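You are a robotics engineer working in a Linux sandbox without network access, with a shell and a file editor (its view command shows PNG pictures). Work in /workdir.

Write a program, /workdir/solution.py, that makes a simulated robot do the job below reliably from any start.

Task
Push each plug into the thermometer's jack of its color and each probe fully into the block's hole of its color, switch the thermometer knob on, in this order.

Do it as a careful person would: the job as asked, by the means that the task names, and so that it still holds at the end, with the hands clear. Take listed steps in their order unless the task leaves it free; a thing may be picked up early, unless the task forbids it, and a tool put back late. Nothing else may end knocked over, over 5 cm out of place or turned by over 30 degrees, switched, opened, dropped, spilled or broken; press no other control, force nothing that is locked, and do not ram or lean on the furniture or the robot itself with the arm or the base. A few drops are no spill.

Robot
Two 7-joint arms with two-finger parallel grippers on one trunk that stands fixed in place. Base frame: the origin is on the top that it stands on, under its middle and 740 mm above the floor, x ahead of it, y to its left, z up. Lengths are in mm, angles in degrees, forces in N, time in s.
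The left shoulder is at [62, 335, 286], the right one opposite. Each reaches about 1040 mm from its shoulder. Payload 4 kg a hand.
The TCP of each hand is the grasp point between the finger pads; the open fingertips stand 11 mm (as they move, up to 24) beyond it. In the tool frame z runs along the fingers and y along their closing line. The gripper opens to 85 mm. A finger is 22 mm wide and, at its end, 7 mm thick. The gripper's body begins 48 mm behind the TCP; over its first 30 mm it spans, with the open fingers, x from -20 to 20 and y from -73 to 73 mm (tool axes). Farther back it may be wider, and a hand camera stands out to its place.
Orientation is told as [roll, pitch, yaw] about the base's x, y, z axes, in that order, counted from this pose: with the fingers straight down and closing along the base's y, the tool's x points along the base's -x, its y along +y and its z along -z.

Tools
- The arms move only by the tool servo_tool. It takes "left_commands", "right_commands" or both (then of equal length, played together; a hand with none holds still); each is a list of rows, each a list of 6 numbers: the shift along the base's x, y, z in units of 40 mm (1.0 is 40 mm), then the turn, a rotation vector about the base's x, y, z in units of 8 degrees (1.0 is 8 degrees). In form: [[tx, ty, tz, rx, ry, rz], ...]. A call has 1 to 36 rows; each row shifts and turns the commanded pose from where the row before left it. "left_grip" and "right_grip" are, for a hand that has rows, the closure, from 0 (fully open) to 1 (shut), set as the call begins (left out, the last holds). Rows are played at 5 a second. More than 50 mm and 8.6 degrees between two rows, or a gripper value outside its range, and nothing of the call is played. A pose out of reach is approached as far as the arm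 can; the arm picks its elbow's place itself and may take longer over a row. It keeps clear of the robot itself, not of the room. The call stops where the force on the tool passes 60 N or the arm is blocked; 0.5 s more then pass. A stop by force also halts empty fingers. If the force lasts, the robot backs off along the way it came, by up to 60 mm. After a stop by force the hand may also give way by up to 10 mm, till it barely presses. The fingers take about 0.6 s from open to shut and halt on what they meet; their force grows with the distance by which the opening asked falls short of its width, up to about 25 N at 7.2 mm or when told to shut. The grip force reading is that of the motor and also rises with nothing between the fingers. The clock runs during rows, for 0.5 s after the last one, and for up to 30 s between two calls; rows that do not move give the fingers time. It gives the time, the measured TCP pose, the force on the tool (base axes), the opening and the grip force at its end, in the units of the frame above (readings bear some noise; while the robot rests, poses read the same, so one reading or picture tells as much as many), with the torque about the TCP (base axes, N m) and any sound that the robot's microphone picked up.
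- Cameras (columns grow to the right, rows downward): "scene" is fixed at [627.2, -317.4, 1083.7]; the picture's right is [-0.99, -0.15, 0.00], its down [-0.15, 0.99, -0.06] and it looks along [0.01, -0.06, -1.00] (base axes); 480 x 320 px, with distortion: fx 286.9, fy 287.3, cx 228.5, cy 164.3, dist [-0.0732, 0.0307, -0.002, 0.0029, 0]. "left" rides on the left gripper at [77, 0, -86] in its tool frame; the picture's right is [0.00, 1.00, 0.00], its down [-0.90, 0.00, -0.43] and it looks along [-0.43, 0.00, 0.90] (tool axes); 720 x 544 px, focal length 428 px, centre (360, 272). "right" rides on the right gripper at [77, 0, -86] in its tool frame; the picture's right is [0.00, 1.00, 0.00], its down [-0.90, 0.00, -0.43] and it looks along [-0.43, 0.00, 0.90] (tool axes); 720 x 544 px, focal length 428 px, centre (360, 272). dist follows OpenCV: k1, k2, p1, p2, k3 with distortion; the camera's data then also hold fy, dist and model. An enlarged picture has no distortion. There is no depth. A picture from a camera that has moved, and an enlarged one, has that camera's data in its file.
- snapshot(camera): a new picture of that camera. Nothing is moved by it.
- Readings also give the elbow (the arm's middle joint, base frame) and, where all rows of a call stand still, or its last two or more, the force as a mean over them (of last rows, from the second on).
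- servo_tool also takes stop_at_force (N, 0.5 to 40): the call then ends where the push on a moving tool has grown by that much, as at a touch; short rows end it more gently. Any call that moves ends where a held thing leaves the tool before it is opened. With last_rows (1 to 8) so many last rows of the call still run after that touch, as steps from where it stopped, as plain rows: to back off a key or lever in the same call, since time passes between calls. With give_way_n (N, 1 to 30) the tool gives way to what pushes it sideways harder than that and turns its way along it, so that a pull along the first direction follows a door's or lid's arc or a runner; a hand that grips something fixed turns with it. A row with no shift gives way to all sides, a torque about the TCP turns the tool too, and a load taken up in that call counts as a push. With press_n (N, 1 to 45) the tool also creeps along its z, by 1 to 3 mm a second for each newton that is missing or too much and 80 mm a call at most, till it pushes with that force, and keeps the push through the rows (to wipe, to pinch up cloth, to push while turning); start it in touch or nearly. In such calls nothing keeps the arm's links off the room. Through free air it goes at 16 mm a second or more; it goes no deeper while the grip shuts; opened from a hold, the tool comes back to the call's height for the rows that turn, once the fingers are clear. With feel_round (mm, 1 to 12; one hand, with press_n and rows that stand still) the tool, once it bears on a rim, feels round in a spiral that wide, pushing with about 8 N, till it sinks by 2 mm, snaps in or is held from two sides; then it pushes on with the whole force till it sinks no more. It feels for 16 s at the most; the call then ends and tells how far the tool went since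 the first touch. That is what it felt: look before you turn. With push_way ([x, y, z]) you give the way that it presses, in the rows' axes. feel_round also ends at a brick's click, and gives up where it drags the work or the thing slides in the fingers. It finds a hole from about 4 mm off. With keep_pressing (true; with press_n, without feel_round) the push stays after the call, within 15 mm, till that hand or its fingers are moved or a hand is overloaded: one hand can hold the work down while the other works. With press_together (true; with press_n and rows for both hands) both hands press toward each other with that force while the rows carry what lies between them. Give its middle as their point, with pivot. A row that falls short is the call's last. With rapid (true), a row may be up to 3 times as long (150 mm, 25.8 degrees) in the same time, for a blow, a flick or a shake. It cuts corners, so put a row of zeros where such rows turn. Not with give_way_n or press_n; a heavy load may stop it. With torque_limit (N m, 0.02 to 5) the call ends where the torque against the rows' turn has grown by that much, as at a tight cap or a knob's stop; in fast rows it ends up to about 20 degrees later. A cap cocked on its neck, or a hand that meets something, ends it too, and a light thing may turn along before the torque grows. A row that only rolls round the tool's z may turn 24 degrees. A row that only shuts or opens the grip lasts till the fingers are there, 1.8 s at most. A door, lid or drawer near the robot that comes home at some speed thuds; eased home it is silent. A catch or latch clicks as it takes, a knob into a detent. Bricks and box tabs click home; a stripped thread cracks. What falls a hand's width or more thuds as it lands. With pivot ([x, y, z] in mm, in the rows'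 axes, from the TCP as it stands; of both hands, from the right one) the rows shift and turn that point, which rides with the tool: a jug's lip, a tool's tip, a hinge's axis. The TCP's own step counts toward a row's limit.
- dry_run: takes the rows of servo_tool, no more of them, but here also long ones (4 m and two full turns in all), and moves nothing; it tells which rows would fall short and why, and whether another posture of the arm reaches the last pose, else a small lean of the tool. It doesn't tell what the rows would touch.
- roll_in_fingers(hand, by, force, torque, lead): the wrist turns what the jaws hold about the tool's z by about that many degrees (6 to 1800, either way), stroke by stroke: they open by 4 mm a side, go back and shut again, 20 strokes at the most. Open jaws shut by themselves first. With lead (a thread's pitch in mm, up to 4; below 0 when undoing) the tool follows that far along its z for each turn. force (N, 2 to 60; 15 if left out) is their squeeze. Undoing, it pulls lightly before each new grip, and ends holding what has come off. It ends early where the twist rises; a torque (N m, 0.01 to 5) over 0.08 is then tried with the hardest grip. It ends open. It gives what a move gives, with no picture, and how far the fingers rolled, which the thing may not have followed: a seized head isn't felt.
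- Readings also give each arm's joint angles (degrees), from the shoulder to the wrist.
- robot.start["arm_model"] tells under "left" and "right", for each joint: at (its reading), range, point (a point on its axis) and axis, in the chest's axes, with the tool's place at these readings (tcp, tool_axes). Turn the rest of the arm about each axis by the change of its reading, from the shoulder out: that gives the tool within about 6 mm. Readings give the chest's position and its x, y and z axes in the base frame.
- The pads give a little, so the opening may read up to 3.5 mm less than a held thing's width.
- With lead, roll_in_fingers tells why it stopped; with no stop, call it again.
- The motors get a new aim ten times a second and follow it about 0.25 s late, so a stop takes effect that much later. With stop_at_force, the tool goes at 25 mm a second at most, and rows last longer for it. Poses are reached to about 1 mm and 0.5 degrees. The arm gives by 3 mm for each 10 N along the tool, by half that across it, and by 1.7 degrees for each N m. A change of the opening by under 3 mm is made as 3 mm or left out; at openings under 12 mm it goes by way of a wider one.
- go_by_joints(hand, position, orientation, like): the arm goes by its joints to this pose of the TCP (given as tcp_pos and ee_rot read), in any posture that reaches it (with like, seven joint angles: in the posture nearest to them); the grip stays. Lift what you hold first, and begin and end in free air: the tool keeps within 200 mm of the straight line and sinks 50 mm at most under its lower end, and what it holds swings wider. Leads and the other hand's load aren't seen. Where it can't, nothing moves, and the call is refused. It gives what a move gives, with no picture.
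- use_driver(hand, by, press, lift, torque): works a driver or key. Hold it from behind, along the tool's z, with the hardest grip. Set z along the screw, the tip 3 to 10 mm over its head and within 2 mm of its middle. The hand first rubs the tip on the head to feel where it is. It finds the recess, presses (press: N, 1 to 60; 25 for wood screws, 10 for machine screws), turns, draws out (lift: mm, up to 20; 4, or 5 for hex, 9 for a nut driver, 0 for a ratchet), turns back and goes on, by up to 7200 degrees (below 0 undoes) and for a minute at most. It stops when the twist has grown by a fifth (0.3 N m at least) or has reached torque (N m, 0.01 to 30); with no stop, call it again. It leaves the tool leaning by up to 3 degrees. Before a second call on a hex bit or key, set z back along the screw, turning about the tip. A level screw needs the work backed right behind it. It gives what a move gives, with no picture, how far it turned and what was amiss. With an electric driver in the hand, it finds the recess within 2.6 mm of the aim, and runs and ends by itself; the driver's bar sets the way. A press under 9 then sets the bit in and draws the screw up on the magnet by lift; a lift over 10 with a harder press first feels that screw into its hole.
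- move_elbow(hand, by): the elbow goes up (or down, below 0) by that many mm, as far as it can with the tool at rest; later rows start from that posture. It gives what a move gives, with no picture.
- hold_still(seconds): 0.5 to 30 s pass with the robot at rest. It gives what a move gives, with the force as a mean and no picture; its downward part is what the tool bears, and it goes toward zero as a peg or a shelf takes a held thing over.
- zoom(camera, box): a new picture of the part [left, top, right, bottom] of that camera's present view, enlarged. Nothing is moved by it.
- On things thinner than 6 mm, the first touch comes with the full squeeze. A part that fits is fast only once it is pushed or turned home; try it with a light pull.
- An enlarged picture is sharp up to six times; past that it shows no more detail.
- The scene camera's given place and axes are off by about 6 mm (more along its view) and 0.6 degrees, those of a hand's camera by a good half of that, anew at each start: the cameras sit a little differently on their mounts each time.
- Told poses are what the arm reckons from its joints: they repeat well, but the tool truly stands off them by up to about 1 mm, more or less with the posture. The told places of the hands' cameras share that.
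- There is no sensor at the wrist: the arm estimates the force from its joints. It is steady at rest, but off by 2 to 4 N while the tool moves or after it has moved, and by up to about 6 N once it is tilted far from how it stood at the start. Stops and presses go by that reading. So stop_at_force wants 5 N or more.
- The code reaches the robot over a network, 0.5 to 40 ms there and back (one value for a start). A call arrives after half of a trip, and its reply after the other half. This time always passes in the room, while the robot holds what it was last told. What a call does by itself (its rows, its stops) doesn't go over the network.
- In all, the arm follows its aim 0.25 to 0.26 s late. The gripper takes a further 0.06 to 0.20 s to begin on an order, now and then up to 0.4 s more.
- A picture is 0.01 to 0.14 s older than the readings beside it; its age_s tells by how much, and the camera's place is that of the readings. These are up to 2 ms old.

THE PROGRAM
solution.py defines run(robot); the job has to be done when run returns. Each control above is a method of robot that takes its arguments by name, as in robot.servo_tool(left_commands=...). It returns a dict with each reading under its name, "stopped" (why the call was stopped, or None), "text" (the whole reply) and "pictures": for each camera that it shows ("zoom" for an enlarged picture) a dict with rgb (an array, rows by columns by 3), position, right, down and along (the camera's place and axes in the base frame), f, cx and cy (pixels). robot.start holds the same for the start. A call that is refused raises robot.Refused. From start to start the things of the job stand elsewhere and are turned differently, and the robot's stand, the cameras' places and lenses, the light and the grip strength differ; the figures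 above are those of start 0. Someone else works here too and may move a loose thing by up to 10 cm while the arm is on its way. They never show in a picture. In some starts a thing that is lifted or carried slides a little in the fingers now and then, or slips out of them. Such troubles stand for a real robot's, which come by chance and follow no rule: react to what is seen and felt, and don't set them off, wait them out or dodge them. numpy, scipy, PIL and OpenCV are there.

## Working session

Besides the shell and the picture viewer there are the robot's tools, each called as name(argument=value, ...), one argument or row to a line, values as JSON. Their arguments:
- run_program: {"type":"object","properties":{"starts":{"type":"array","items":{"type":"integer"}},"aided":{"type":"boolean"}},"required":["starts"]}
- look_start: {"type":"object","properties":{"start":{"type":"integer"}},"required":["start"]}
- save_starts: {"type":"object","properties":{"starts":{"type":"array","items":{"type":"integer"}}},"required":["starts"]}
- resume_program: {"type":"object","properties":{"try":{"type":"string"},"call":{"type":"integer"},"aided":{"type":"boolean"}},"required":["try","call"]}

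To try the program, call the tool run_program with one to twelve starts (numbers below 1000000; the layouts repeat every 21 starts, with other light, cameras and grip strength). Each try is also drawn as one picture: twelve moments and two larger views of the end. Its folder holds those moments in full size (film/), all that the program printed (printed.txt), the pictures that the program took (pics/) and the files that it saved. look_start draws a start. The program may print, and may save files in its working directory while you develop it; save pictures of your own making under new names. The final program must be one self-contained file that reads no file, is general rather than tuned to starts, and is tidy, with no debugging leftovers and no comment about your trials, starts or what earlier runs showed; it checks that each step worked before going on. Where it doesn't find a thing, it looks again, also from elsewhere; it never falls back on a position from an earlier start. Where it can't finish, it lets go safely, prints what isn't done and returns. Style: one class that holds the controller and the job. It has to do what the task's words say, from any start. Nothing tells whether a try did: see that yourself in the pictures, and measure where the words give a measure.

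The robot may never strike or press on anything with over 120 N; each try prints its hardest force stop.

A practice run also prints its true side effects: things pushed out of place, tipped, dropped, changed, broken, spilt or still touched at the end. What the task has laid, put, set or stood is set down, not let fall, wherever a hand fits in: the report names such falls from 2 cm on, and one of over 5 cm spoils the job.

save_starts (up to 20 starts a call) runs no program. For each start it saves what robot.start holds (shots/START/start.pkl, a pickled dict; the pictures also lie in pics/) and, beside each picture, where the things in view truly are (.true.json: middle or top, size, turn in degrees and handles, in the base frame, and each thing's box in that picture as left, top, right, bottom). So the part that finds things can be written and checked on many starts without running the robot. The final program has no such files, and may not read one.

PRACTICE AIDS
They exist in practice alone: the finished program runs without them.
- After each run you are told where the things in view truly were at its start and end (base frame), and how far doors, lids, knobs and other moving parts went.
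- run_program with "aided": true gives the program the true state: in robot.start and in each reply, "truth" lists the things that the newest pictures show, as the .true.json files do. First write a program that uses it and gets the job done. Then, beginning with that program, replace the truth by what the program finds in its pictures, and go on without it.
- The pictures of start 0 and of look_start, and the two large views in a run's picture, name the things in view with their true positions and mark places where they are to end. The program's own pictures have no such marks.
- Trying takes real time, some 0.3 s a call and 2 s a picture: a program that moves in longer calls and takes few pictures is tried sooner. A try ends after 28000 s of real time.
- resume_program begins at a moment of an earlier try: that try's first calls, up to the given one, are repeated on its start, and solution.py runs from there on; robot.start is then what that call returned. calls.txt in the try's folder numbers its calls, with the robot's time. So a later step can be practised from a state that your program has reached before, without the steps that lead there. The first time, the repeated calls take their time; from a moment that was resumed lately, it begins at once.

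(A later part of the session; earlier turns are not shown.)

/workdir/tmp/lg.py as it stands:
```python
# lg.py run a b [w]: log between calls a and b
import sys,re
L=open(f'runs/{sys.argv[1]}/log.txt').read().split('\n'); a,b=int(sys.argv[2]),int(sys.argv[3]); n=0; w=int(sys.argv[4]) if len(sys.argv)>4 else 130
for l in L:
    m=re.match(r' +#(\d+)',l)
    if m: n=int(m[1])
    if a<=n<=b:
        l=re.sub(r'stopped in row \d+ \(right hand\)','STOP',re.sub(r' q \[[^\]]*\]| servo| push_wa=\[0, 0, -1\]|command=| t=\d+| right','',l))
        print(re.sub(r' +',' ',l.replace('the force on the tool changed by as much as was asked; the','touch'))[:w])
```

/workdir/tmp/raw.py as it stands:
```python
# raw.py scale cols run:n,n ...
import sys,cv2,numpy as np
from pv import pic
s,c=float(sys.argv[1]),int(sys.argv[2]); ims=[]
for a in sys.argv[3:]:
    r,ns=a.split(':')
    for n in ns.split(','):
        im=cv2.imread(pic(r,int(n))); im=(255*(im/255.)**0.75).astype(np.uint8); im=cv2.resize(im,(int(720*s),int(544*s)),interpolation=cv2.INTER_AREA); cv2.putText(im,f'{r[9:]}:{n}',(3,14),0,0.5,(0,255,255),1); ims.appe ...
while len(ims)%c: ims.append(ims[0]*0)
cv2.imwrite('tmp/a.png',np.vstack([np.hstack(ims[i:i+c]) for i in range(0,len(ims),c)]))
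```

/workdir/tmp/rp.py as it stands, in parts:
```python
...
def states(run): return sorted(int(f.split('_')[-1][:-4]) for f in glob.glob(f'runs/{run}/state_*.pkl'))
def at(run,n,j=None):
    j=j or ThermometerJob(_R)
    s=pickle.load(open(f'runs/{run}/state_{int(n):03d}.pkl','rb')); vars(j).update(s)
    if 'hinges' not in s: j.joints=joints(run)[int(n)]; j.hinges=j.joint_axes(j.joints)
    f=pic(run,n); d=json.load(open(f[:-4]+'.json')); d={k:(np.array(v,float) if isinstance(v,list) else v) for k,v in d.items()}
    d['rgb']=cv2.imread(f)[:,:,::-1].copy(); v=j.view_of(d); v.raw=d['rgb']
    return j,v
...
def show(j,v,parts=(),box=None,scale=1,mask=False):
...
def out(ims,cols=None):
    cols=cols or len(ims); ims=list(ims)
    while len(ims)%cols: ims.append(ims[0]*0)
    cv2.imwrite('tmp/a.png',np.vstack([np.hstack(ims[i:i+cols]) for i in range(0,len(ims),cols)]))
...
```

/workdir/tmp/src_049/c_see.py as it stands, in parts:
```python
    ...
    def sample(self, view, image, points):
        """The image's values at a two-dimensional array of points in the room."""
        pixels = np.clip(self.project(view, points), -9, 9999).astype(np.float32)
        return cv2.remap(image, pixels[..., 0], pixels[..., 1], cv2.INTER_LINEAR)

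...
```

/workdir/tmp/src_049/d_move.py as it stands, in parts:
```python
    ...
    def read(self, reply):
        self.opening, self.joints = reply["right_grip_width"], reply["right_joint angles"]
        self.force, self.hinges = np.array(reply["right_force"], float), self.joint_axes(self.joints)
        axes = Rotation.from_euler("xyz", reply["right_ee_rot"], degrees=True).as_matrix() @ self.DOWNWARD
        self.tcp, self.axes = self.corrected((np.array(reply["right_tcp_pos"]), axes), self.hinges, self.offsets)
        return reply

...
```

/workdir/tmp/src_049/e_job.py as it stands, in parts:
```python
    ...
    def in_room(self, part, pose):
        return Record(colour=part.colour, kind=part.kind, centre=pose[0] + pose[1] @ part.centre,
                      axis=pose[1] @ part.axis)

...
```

View /workdir/tmp/a.png

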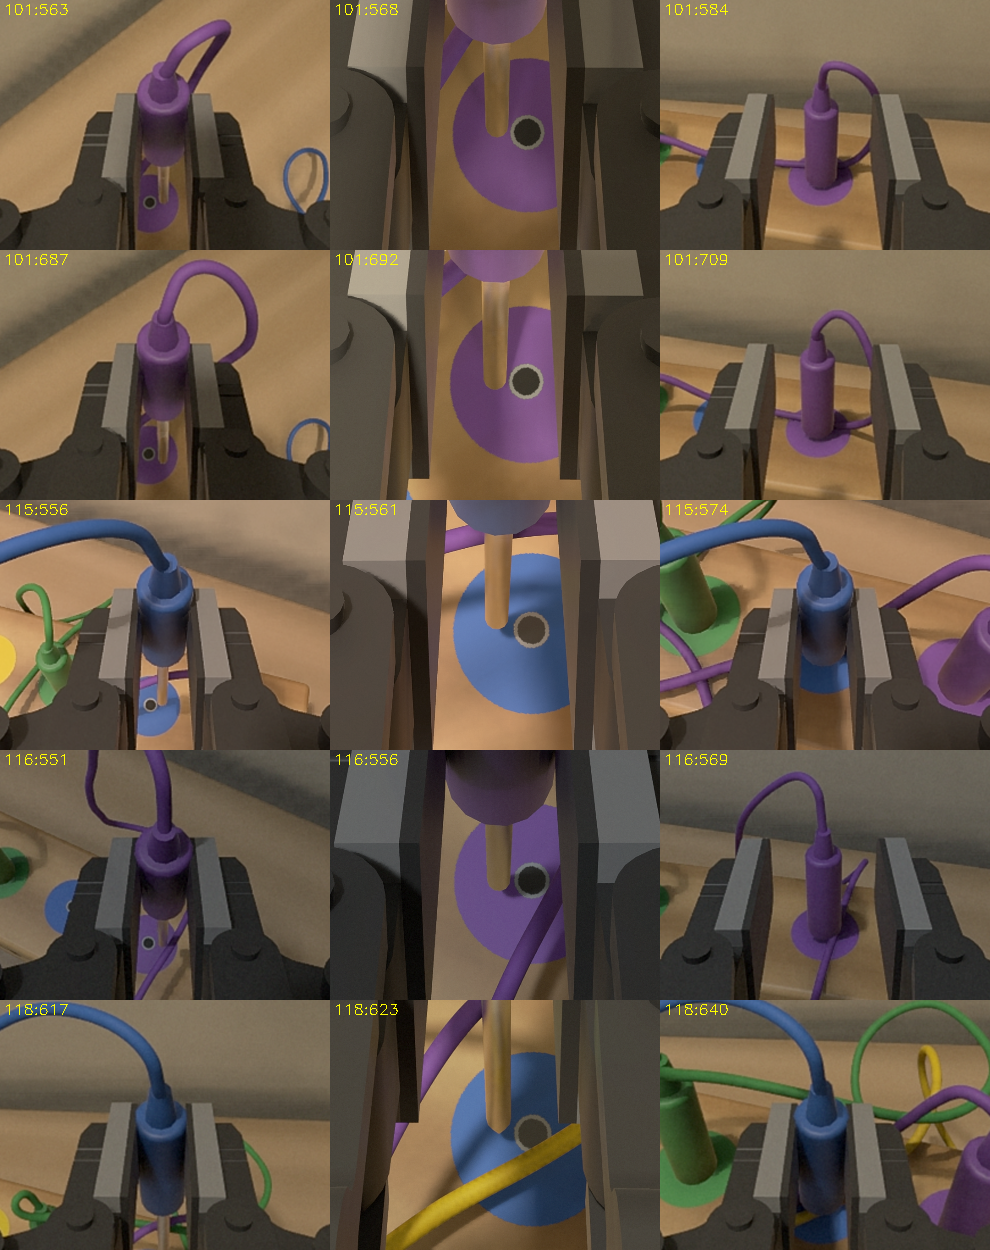

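```bash
cd /workdir && export PYTHONPATH=$PYTHONPATH:tmp && python3 tmp/ev2.py 042_start121 | sed -n 2,12p | cut -c1-200; python3 tmp/raw.py 0.6 3 042_start121:377,380,383,416,419,726 042_start123:335,338,357; python3 tmp/lg.py 042_start123 335 345 140
```

```text
18 purple plug 40 lay(705,70,150) 54 seat snap out=1 felt=-0.0 
82 green plug 105 seat snap out=-0.5 felt=0.3 
135 yellow plug 146 lift_clear 171 lay(899,116,77) 190 lay(765,70,30) 204 seat snap out=0 felt=0.1 
233 red plug 272 examine 280 lift_clear 306 lay(898,194,62) 325 lay(765,70,30) 339 seat snap out=1 felt=0.2 
369 red probe park 390 !! pick the fingers did not close on it alone 
390 red probe park 406 !! pick the fingers did not close on it alone 
406 yellow probe park 425 !! pick the fingers did not close on it alone 
425 yellow probe park 447 !! pick the fingers did not close on it alone 
447 blue plug 466 seat snap out=0.5 felt=0.1 
497 blue probe park 515 lay(600,54,22) 518 check_row out=-0.5 out=-0.5 out=-0.5 out=-1.5 out=0 
521 green probe 535 seat arch-1 pt=0.3,-0.6 snap out=-1 out=-0.5 felt=0.0 
 #335 snapshot
< inspect (<blue plug c=[1086.4 223. 6. ] hd=113 sl=-0 m=0.06>,<view 335>)
 truth [1085.4 221.3 6. ] hd 112.0 tilt 90 err [ 1.8 -0.2 0. ]
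< choose_grip None
< choose_grip <grip -55 -50 0 r0 cost 38>
> hover (<blue plug c=[1086.4 223. 6. ] hd=113 sl=-0 m=0.06>,<view 335>,<grip -55 -50 0 r0 cost 38>)
 #336 3 grip=0.37 [1010.5 160.2 125.5] F [-0.4 -0.8 -0.7] w 54.0 
 #337 10 [1080.3 213.1 77.3] F [1.3 0.8 0.4] w 54.0 
 #338 snapshot
< hover <blue plug c=[1086.3 223.3 6. ] hd=112 sl=-0 m=0.06>
 truth [1085.4 221.3 6. ] hd 112.0 tilt 90 err [1.6 0.1 0. ]
> pick (<blue plug c=[1086.3 223.3 6. ] hd=112 sl=-0 m=0.06>,<grip -55 -50 0 r0 cost -1>)
 #339 3 grip=0.37 [1080.5 212.8 77.7] F [1.7 0.1 0.4] w 54.0 
 #340 3 [1080.6 213. 38.6] F [-1.6 1.2 1. ] w 54.0 
 #341 7 stop_at=6 [1080.2 212.6 20.4] F [0.8 0.3 1.8] w 54.0 
 #342 4 grip=1.0 [1080.3 213.1 22.4] F [-1.3 1.4 2.3] w 28.4 
 #343 3 grip=0.37 [1080.1 212.3 20.5] F [0.8 1.8 1.8] w 54.0 
 #344 3 [1059.6 172.9 51.6] F [-0.1 0.3 1. ] w 54.0 
!! pick the fingers did not close on it alone
> install ((blue,plug))
> clear_socket ((blue,plug))
 #345 3 grip=0.0 [1059.6 172.9 51.5] F [-0.2 0.4 0.8] w 85.2 
```

View /workdir/tmp/a.png

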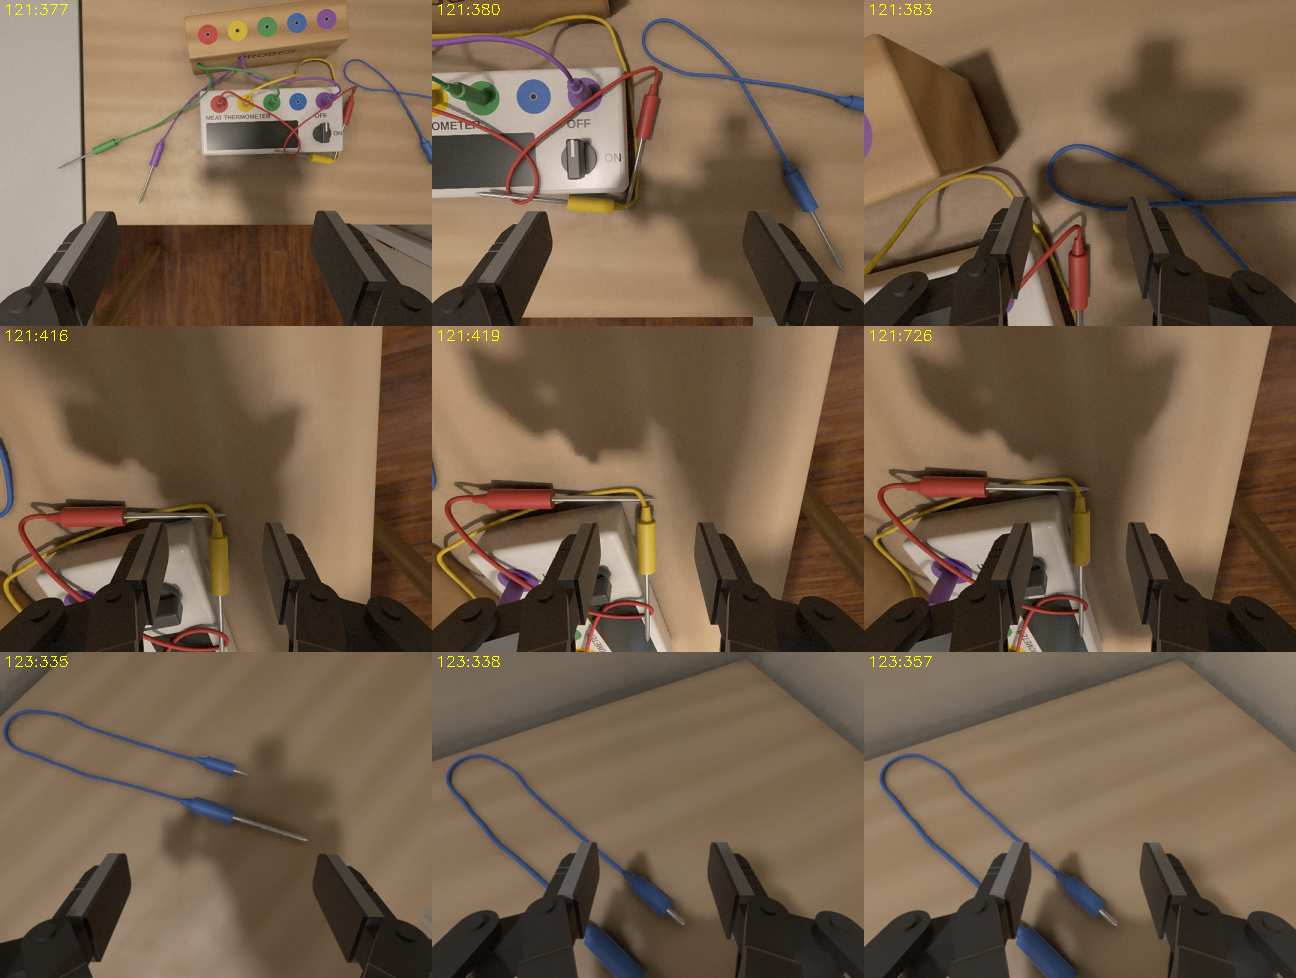

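```bash
cd /workdir && export PYTHONPATH=$PYTHONPATH:tmp && cat > tmp/t115.py <<'E'
import re,sys,collections
T=collections.defaultdict(lambda:[0,0,[]])
for run in sys.argv[1:]:
    L=open(f'runs/{run}/log.txt').read().split('\n')
    for i,l in enumerate(L):
        if l.startswith('> pick'):
            c=L[i+1:i+12]; k=next((n for n,x in enumerate(c) if 'grip=1.0' in x),None)
            if k is None: continue
            bad=any(x.startswith('!!') for x in c[:k+4])
            g=re.search(r'<(\w+) (\w+) .*<grip (\S+) (\S+) (\S+)',l); tw=abs((int(g[4])+90)%180-90); sl=int(g[5])
            key=(g[2],'cord' if sl>15 else 'needle' if sl<-20 else 'body',tw)
            T[key][bad]+=1
            if bad: T[key][2].append(run[:3]+':'+run[9:]+' w'+re.search(r' w (\S+)',c[k])[1])
for k in sorted(T): print(k,T[k][:2],T[k][2][:8])
E
python3 tmp/t115.py $(ls runs | grep -E "^0(32|33|36|37|38|39|40|42)_")
```

```text
('plug', 'body', 0) [408, 3] ['038:82 w0.0', '042:99 w13.7', '042:99 w13.7']
('plug', 'body', 10) [13, 1] ['038:79 w1.6']
('plug', 'body', 15) [70, 0] []
('plug', 'body', 20) [20, 0] []
('plug', 'body', 28) [20, 0] []
('plug', 'body', 40) [12, 0] []
('plug', 'body', 50) [17, 4] ['032:1 w28.3', '038:59 w28.5', '042:123 w28.4', '042:123 w28.4']
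('plug', 'body', 90) [0, 2] ['036:61 w0.0', '036:61 w0.0']
('plug', 'cord', 0) [1, 4] ['042:99 w4.0', '042:99 w0.0', '042:99 w4.0', '042:99 w4.0']
('probe', 'body', 0) [410, 5] ['037:66 w16.9', '037:66 w0.0', '037:79 w2.9', '040:100 w0.0', '040:93 w0.0']
('probe', 'body', 10) [22, 3] ['032:3 w13.3', '032:3 w13.7', '032:3 w13.7']
('probe', 'body', 15) [5, 0] []
('probe', 'body', 20) [12, 2] ['032:3 w13.7', '037:66 w0.0']
('probe', 'body', 50) [3, 0] []
('probe', 'body', 90) [1, 2] ['036:56 w0.0', '036:56 w0.0']
('probe', 'cord', 0) [1, 11] ['037:69 w0.8', '037:69 w0.8', '037:69 w1.7', '037:69 w1.7', '037:69 w1.1', '037:69 w1.7', '042:121 w0.0', '042:121 w0.0']
('probe', 'needle', 0) [49, 2] ['037:66 w0.0', '037:66 w0.0']
('probe', 'needle', 15) [3, 0] []
('probe', 'needle', 50) [1, 0] []
```

```bash
cd /workdir && export PYTHONPATH=$PYTHONPATH:tmp && python3 tmp/lg.py 042_start104 712 990 150 | grep -E "inspect \(<|choose_grip|snagged|let_go|> seat|!!" | cut -c1-110 | head -60; python3 tmp/raw.py 0.6 3 042_start104:$(python3 -c "
from rp import *
S=states('042_start104')
print(','.join(str(n) for n in S if 714<n<780))")
```

```text
< inspect (<red probe c=[503. 62.6 7. ] hd=-4 sl=-0 m=0.07>,<view 715>)
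< choose_grip <grip 33 0 7 r0 cost 0>
< choose_grip None
< snagged True
> let_go (<red probe c=[503. 62.6 6.9] hd=-4 sl=0 m=0.11>)
< inspect (<red probe c=[502.3 63.2 7. ] hd=-3 sl=-0 m=0.07>,<view 729>)
< choose_grip <grip 33 0 0 r0 cost 84>
< choose_grip <grip 35 0 -35 r0 cost 19>
< snagged False
> let_go (<red probe c=[438.2 85.7 7. ] hd=30 sl=0>)
< inspect (<red probe c=[442.8 78.5 7. ] hd=-3 sl=-0 m=0.07>,<view 745>)
< choose_grip <grip 33 0 7 r0 cost 2>
< choose_grip None
< snagged True
> let_go (<red probe c=[442.9 78.6 6.9] hd=-3 sl=0 m=0.11>)
< inspect (<red probe c=[442.8 78.6 7. ] hd=-3 sl=-0 m=0.07>,<view 759>)
< choose_grip <grip 33 0 0 r0 cost 88>
< choose_grip <grip 35 0 -35 r0 cost 28>
< snagged False
> let_go (<red probe c=[438.2 85.7 7. ] hd=30 sl=0>)
< inspect (<red probe c=[442.4 78.5 7. ] hd=-1 sl=-0 m=0.07>,<view 776>)
< choose_grip <grip 33 0 0 r0 cost 86>
< choose_grip <grip 35 0 -35 r0 cost 27>
< snagged False
> let_go (<red probe c=[438.2 85.7 7. ] hd=30 sl=0>)
< inspect (<red probe c=[442.8 78.8 7. ] hd=-0 sl=-0 m=0.07>,<view 792>)
< choose_grip <grip 33 0 0 r0 cost 86>
< choose_grip <grip 35 0 -35 r0 cost 27>
< snagged False
> let_go (<red probe c=[438.2 85.7 7. ] hd=30 sl=0>)
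!! install it does not come to lie well
< inspect (<red probe c=[443.8 79.8 7. ] hd=-2 sl=-0 m=0.07>,<view 815>)
< choose_grip <grip 33 0 7 r0 cost 161>
< choose_grip <grip 35 0 -35 r0 cost 27>
< snagged False
> let_go (<red probe c=[423.1 119. 7. ] hd=20 sl=0>)
< inspect (<red probe c=[426.1 112.2 7. ] hd=-7 sl=-0 m=0.06>,<view 832>)
< choose_grip <grip 33 0 7 r0 cost 2>
< choose_grip None
< snagged True
> let_go (<red probe c=[426.1 112.1 7. ] hd=-7 sl=0 m=0.11>)
< inspect (<red probe c=[425.8 110.6 7. ] hd=-8 sl=-0 m=0.07>,<view 847>)
< choose_grip <grip 38 0 0 r0 cost 88>
< choose_grip <grip 35 15 -35 r0 cost 28>
> let_go (<red probe c=[423.1 119. 7. ] hd=20 sl=0>)
< inspect (<red probe c=[426.3 112. 7. ] hd=-8 sl=-0 m=0.06>,<view 863>)
< choose_grip <grip 33 0 7 r0 cost 162>
< choose_grip <grip 35 0 -35 r0 cost 28>
> let_go (<red probe c=[423.1 119. 7. ] hd=20 sl=0>)
< inspect (<red probe c=[425.9 112.2 7. ] hd=-7 sl=-0 m=0.06>,<view 879>)
< choose_grip <grip 33 0 0 r0 cost 88>
< choose_grip <grip 35 0 -35 r0 cost 28>
> let_go (<red probe c=[423.1 119. 7. ] hd=20 sl=0>)
!! install it does not come to lie well
< inspect (<red probe c=[425.5 113.5 7. ] hd=-7 sl=-0 m=0.07>,<view 946>)
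< choose_grip <grip 33 0 0 r0 cost 88>
< choose_grip <grip 35 0 -35 r0 cost 28>
> let_go (<red probe c=[420.5 76.2 7. ] hd=30 sl=0>)
< inspect (<red probe c=[424.8 71. 7. ] hd=5 sl=-0 m=0.07>,<view 962>)
< choose_grip <grip 33 0 7 r0 cost 3>
```

View /workdir/tmp/a.png

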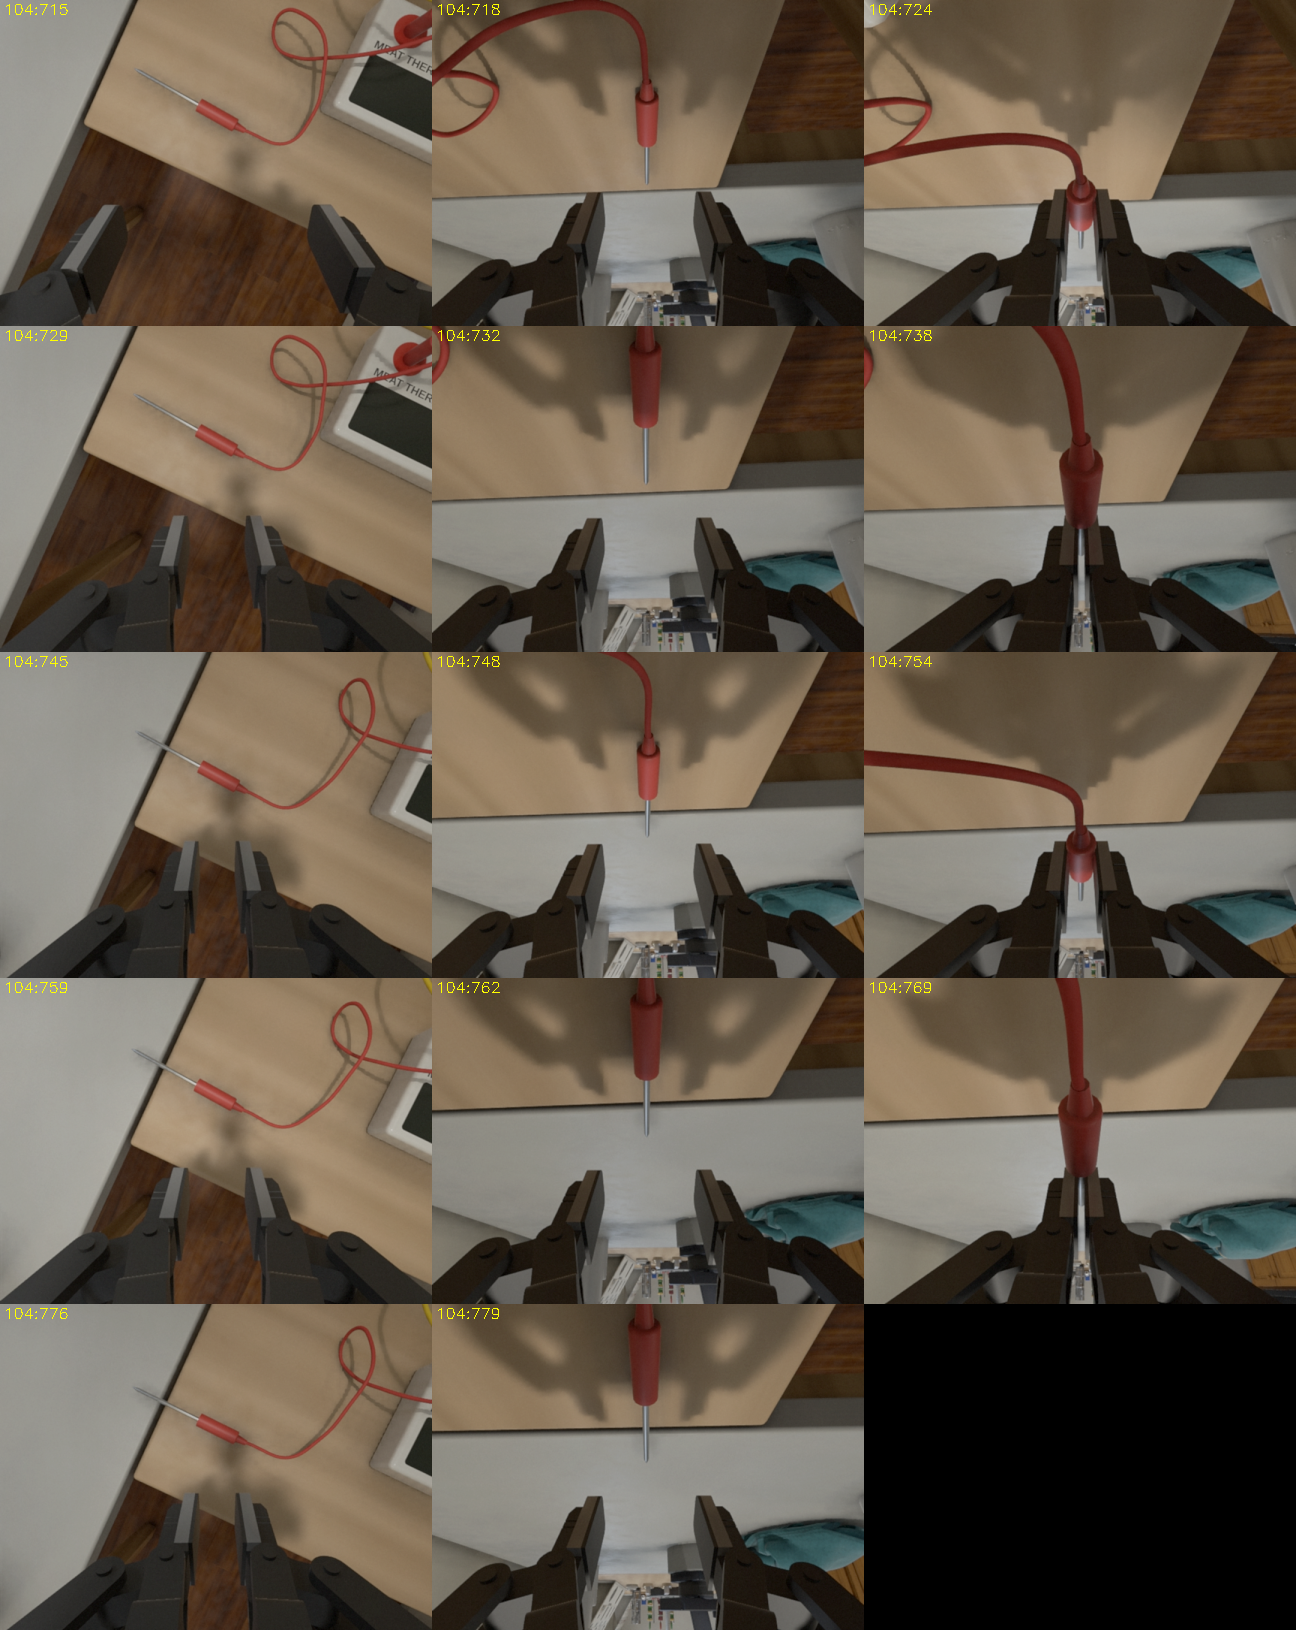

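```bash
cd /workdir && export PYTHONPATH=$PYTHONPATH:tmp && cat > tmp/t116.py <<'E'
from rp import *
ims=[]
def area(j,view,name,middle,across,along):
    steps = [np.linspace(-side, side, round(2 * np.linalg.norm(side))) for side in (across, along)]
    return int(cv2.morphologyEx(np.uint8(j.sample(view, view.masks[name], middle + steps[0][:, None] + steps[1]) > 0.5),cv2.MORPH_OPEN, np.ones((2, 2))).sum())
for run in sys.argv[1:]:
    L=open(f'runs/{run}/log.txt').read().split('\n')
    for i,l in enumerate(L):
        if l.startswith('< snagged') and 'snapshot' in L[i-1]:
            n=int(re.match(r' +#(\d+)',L[i-1])[1]); j,v=at(run,n)
            size, part = j.PARTS[j.held.kind], j.in_room(j.held, (j.tcp, j.axes))
            A={c:area(j,v,c,part.centre,(size.radius - 0.5) * j.axes[:, 1], (size.half - 3) * part.axis) for c in j.COLOURS if c!=part.colour}
            c=max(A,key=A.get)
            if A[c]>12:
                B=area(j,v,c,part.centre,45*j.axes[:,1],(size.half+15)*part.axis); C=area(j,v,c,part.centre,(size.radius+1)*j.axes[:,1],(size.half+15)*part.axis)
                print(run,n,part.colour,part.kind,c,A[c],'strip',C,'outside',B-C,l)
                im=show(j,v,box=(240,240,480,440)); cv2.putText(im,f'{run[9:]}:{n} {c} {A[c]} {B-C}',(3,14),0,0.45,(0,255,255),1); ims.append(im)
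out(ims,5)
E
python3 tmp/t116.py $(ls runs | grep -E "^042_"); cat tmp/t104.py | head -20
```

```text
042_start104 231 red plug purple 31 strip 54 outside 6 < snagged False
042_start104 724 red probe purple 63 strip 138 outside 12 < snagged True
042_start104 754 red probe purple 79 strip 152 outside 7 < snagged True
042_start104 842 red probe purple 86 strip 133 outside 13 < snagged True
042_start116 281 red plug purple 20 strip 30 outside 0 < snagged False
042_start116 895 red probe purple 20 strip 34 outside -4 < snagged False
042_start118 461 purple probe red 109 strip 232 outside 1104 < snagged True
042_start123 550 purple probe red 35 strip 83 outside 194 < snagged False
042_start93 696 red probe purple 22 strip 17 outside 4 < snagged False
from rp import *
ims=[]
for a in sys.argv[1:]:
    run,n=a.split(':'); j,v=at(run,int(n))
    for m in (False,True):
        im=show(j,v,box=(240,170,480,470),mask=m); cv2.putText(im,a[4:],(3,12),0,0.45,(0,255,255),1); ims.append(im)
out(ims,6)
```

View /workdir/tmp/a.png

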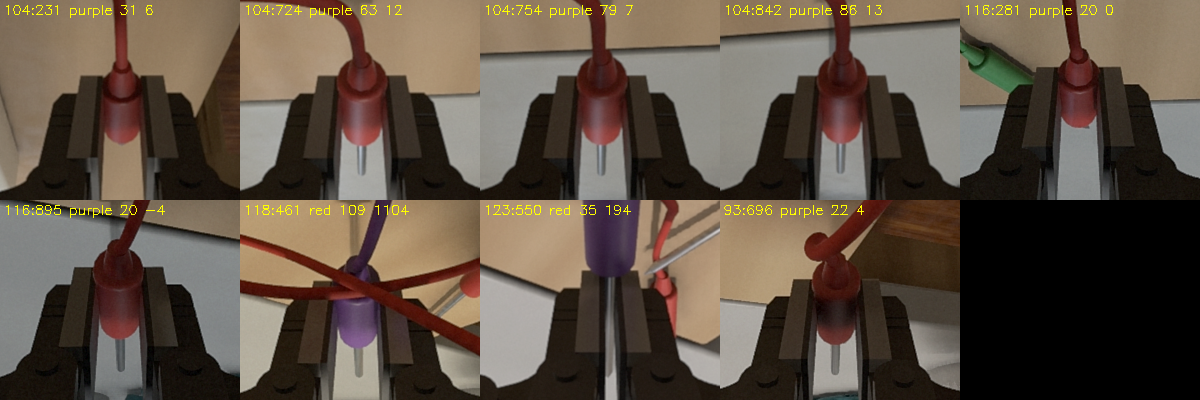

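```bash
cd /workdir && export PYTHONPATH=$PYTHONPATH:tmp && grep -c "^> tow ((.*plug" runs/0{32,33,36,37,38,39,40,42}_*/log.txt | grep -v ":0"; cat src/b_geom.py; cat tmp/ed.py; cat tmp/mk.py; cat src/x_one.py; cat tmp/ev2.py
```

```text
runs/032_start2/log.txt:16
runs/032_start8/log.txt:1
runs/036_start50/log.txt:1
runs/037_start68/log.txt:16
runs/037_start71/log.txt:1
runs/037_start82/log.txt:1
    # ------------------------------------------------------------------ geometry

    @staticmethod
    def unit(vector):
        return vector / np.linalg.norm(vector, axis=-1, keepdims=True)

    @staticmethod
    def heading(angle):
        angle = np.radians(angle)
        return np.stack([np.cos(angle), np.sin(angle), np.zeros_like(angle)], -1)

    @staticmethod
    def bearing(vector):
        return float(np.degrees(np.arctan2(vector[1], vector[0])))

    @staticmethod
    def wrap(angle):
        return (angle + 180) % 360 - 180

    @staticmethod
    def turn(axis, angle):
        return Rotation.from_rotvec(np.radians(angle) * np.asarray(axis, float)).as_matrix()

    @staticmethod
    def angle_between(a, b):
        return float(np.degrees(np.arctan2(np.linalg.norm(np.cross(a, b)), a @ b)))

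    @staticmethod
    def leaning(axis, side, lean):
        """Tool axes for a hand on `side` of a rod, leaning toward `axis`, its camera's side."""
        cos, sin = np.cos(np.radians(lean)), np.sin(np.radians(lean))
        x, z = axis * cos - side * sin, -side * cos - axis * sin
        return np.stack([x, np.cross(z, x), z], 1)

    def joint_axes(self, angles):
        """A point on each of the arm's joint axes, and their directions, at these joint angles."""
        turned, shift, points, ways = np.eye(3), np.zeros(3), [], []
        for (point, axis, zero), angle in zip(self.links, angles):
            points.append(turned @ point + shift)
            ways.append(turned @ axis)
            step = self.turn(ways[-1], angle - zero)
            turned, shift = step @ turned, step @ (shift - points[-1]) + points[-1]
        return np.array(points), np.array(ways)

    @staticmethod
    def corrected(pose, hinges, offsets):
        """Where a told pose on the hand truly is, if the joints read off by small angles."""
        spins = np.radians(offsets)[:, None] * hinges[1]
        return (pose[0] + np.cross(spins, pose[0] - hinges[0]).sum(0),
                Rotation.from_rotvec(spins.sum(0)).as_matrix() @ pose[1])

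    def on_rack(self, rack, along, behind=0.0):
        """A point of a rack's top, measured from the middle of its row of sockets."""
        return rack.centre + along * self.heading(rack.yaw) + behind * self.heading(rack.yaw + 90)

    def socket(self, rack, colour):
        return self.on_rack(rack, (rack.order.index(colour) - 2) * self.SOCKET_STEP)

def sub(f,old,new,cnt=1):
    s=open(f).read(); assert s.count(old)>=1,(f,old); open(f,'w').write(s.replace(old,new) if cnt==0 else s.replace(old,new,cnt))
def between(f,a,b,new):
    s=open(f).read(); i=s.index(a); k=s.index(b,i) if b else len(s); open(f,'w').write(s[:i]+new+s[k:])
H,I,G,C,D,J,Z=['/workdir/src/'+n for n in 'a_head.py a2_init.py b_geom.py c_see.py d_move.py e_job.py z_dev.py'.split()]
# mk.py run state_n "held or None" "code": dev build that resumes with that state
import sys,pickle,os,glob
sys.argv[2]=max(k for k in (int(f.split('_')[-1][:-4]) for f in glob.glob(f'runs/{sys.argv[1]}/state_*.pkl')) if k<=int(sys.argv[2])); print('state',sys.argv[2])
s=pickle.load(open(f'runs/{sys.argv[1]}/state_{int(sys.argv[2]):03d}.pkl','rb')); s={k:s[k] for k in('mount','offsets','racks','seated','table','span','from_right','home','sources','slants') if k in s}
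os.system('./build.sh x_one.py >/dev/null'); open('solution.py','a').write(f'\nSTATE={pickle.dumps(s)!r}\nHELD={sys.argv[3]}\nCODE={sys.argv[4]!r}\n')

def _one(self):
    import pickle
    vars(self).update({k:v for k,v in pickle.loads(STATE).items() if k in('mount','offsets','racks','seated','table','span','from_right','home','sources','slants')})
    if HELD:
        self.held=self.in_tool(self.seated_part(*HELD),(self.tcp,self.axes)); self.held_width=2*self.PARTS[HELD[1]].radius; self.seated.discard(HELD); self.snapped=True
        self.upward=self.unit(UP*0+[-0.54,0,-0.84]); hole=self.socket(self.racks[HELD[1]],HELD[0])
    exec(CODE,{**globals(),**locals()})
ThermometerJob.run=_one
# ev2.py run...: terse per-step events
import sys,re
for run in sys.argv[1:]:
  L=open(f'runs/{run}/log.txt').read().split('\n'); n=0; o=[run]
  for l in L:
    m=re.match(r' +#(\d+)',l)
    if m: n=int(m[1])
    l=re.sub(r' +',' ',l)
    if 'heard' in l: o.append(l.split('heard: ')[1])
    if m:=re.match(r'> (install|park) \(\((\w+),(\w+)',l): o.append('\n%d %s %s%s'%(n,m[2],m[3],' park' if m[1]=='park' else ''))
    if m:=re.match(r'> let_go \(<\w+ \w+ c=\[ ?(\d+)\S* +(\d+).*hd=(\S+)',l): o.append('%d lay(%s,%s,%s)'%(n,*m.groups()))
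    if m:=re.match(r'> (examine|brush|draw_out|seat|tow|haul|switch|lift_clear|check_row)',l): o.append('%d %s'%(n,m[1]))
    if m:=re.match(r'< standing_out (\S+)',l): o.append('out=%s'%m[1].replace('.00','').replace('.50','.5'))
    if m:=re.match(r'< push_on_end (\S+)',l): o.append('felt=%s'%m[1][:-1])
    if m:=re.match(r'< find_point (.*)',l): o.append('pt=%s'%(','.join(m[1].strip('[]').split()[:2])))
    if l.startswith('< enter False') or l.startswith('!!'): o.append('%d %s'%(n,l))
    if m:=re.match(r'> (turn_part) \(\((\w+),\w+\),?(.*)\)',l): o.append('%d %s(%s,%s)'%(n,m[1][:4],m[2],m[3]))
    if m:=re.match(r'< arch_side (.*)',l): o.append('arch'+m[1])
    if 'limit at 60' in l: o.append('%d FORCE'%n)
    if l.startswith('< snagged True'): o.append('%d SNAG'%n)
    if 'feel_ro' in l: o.append('feel')
  print(' '.join(o))
```

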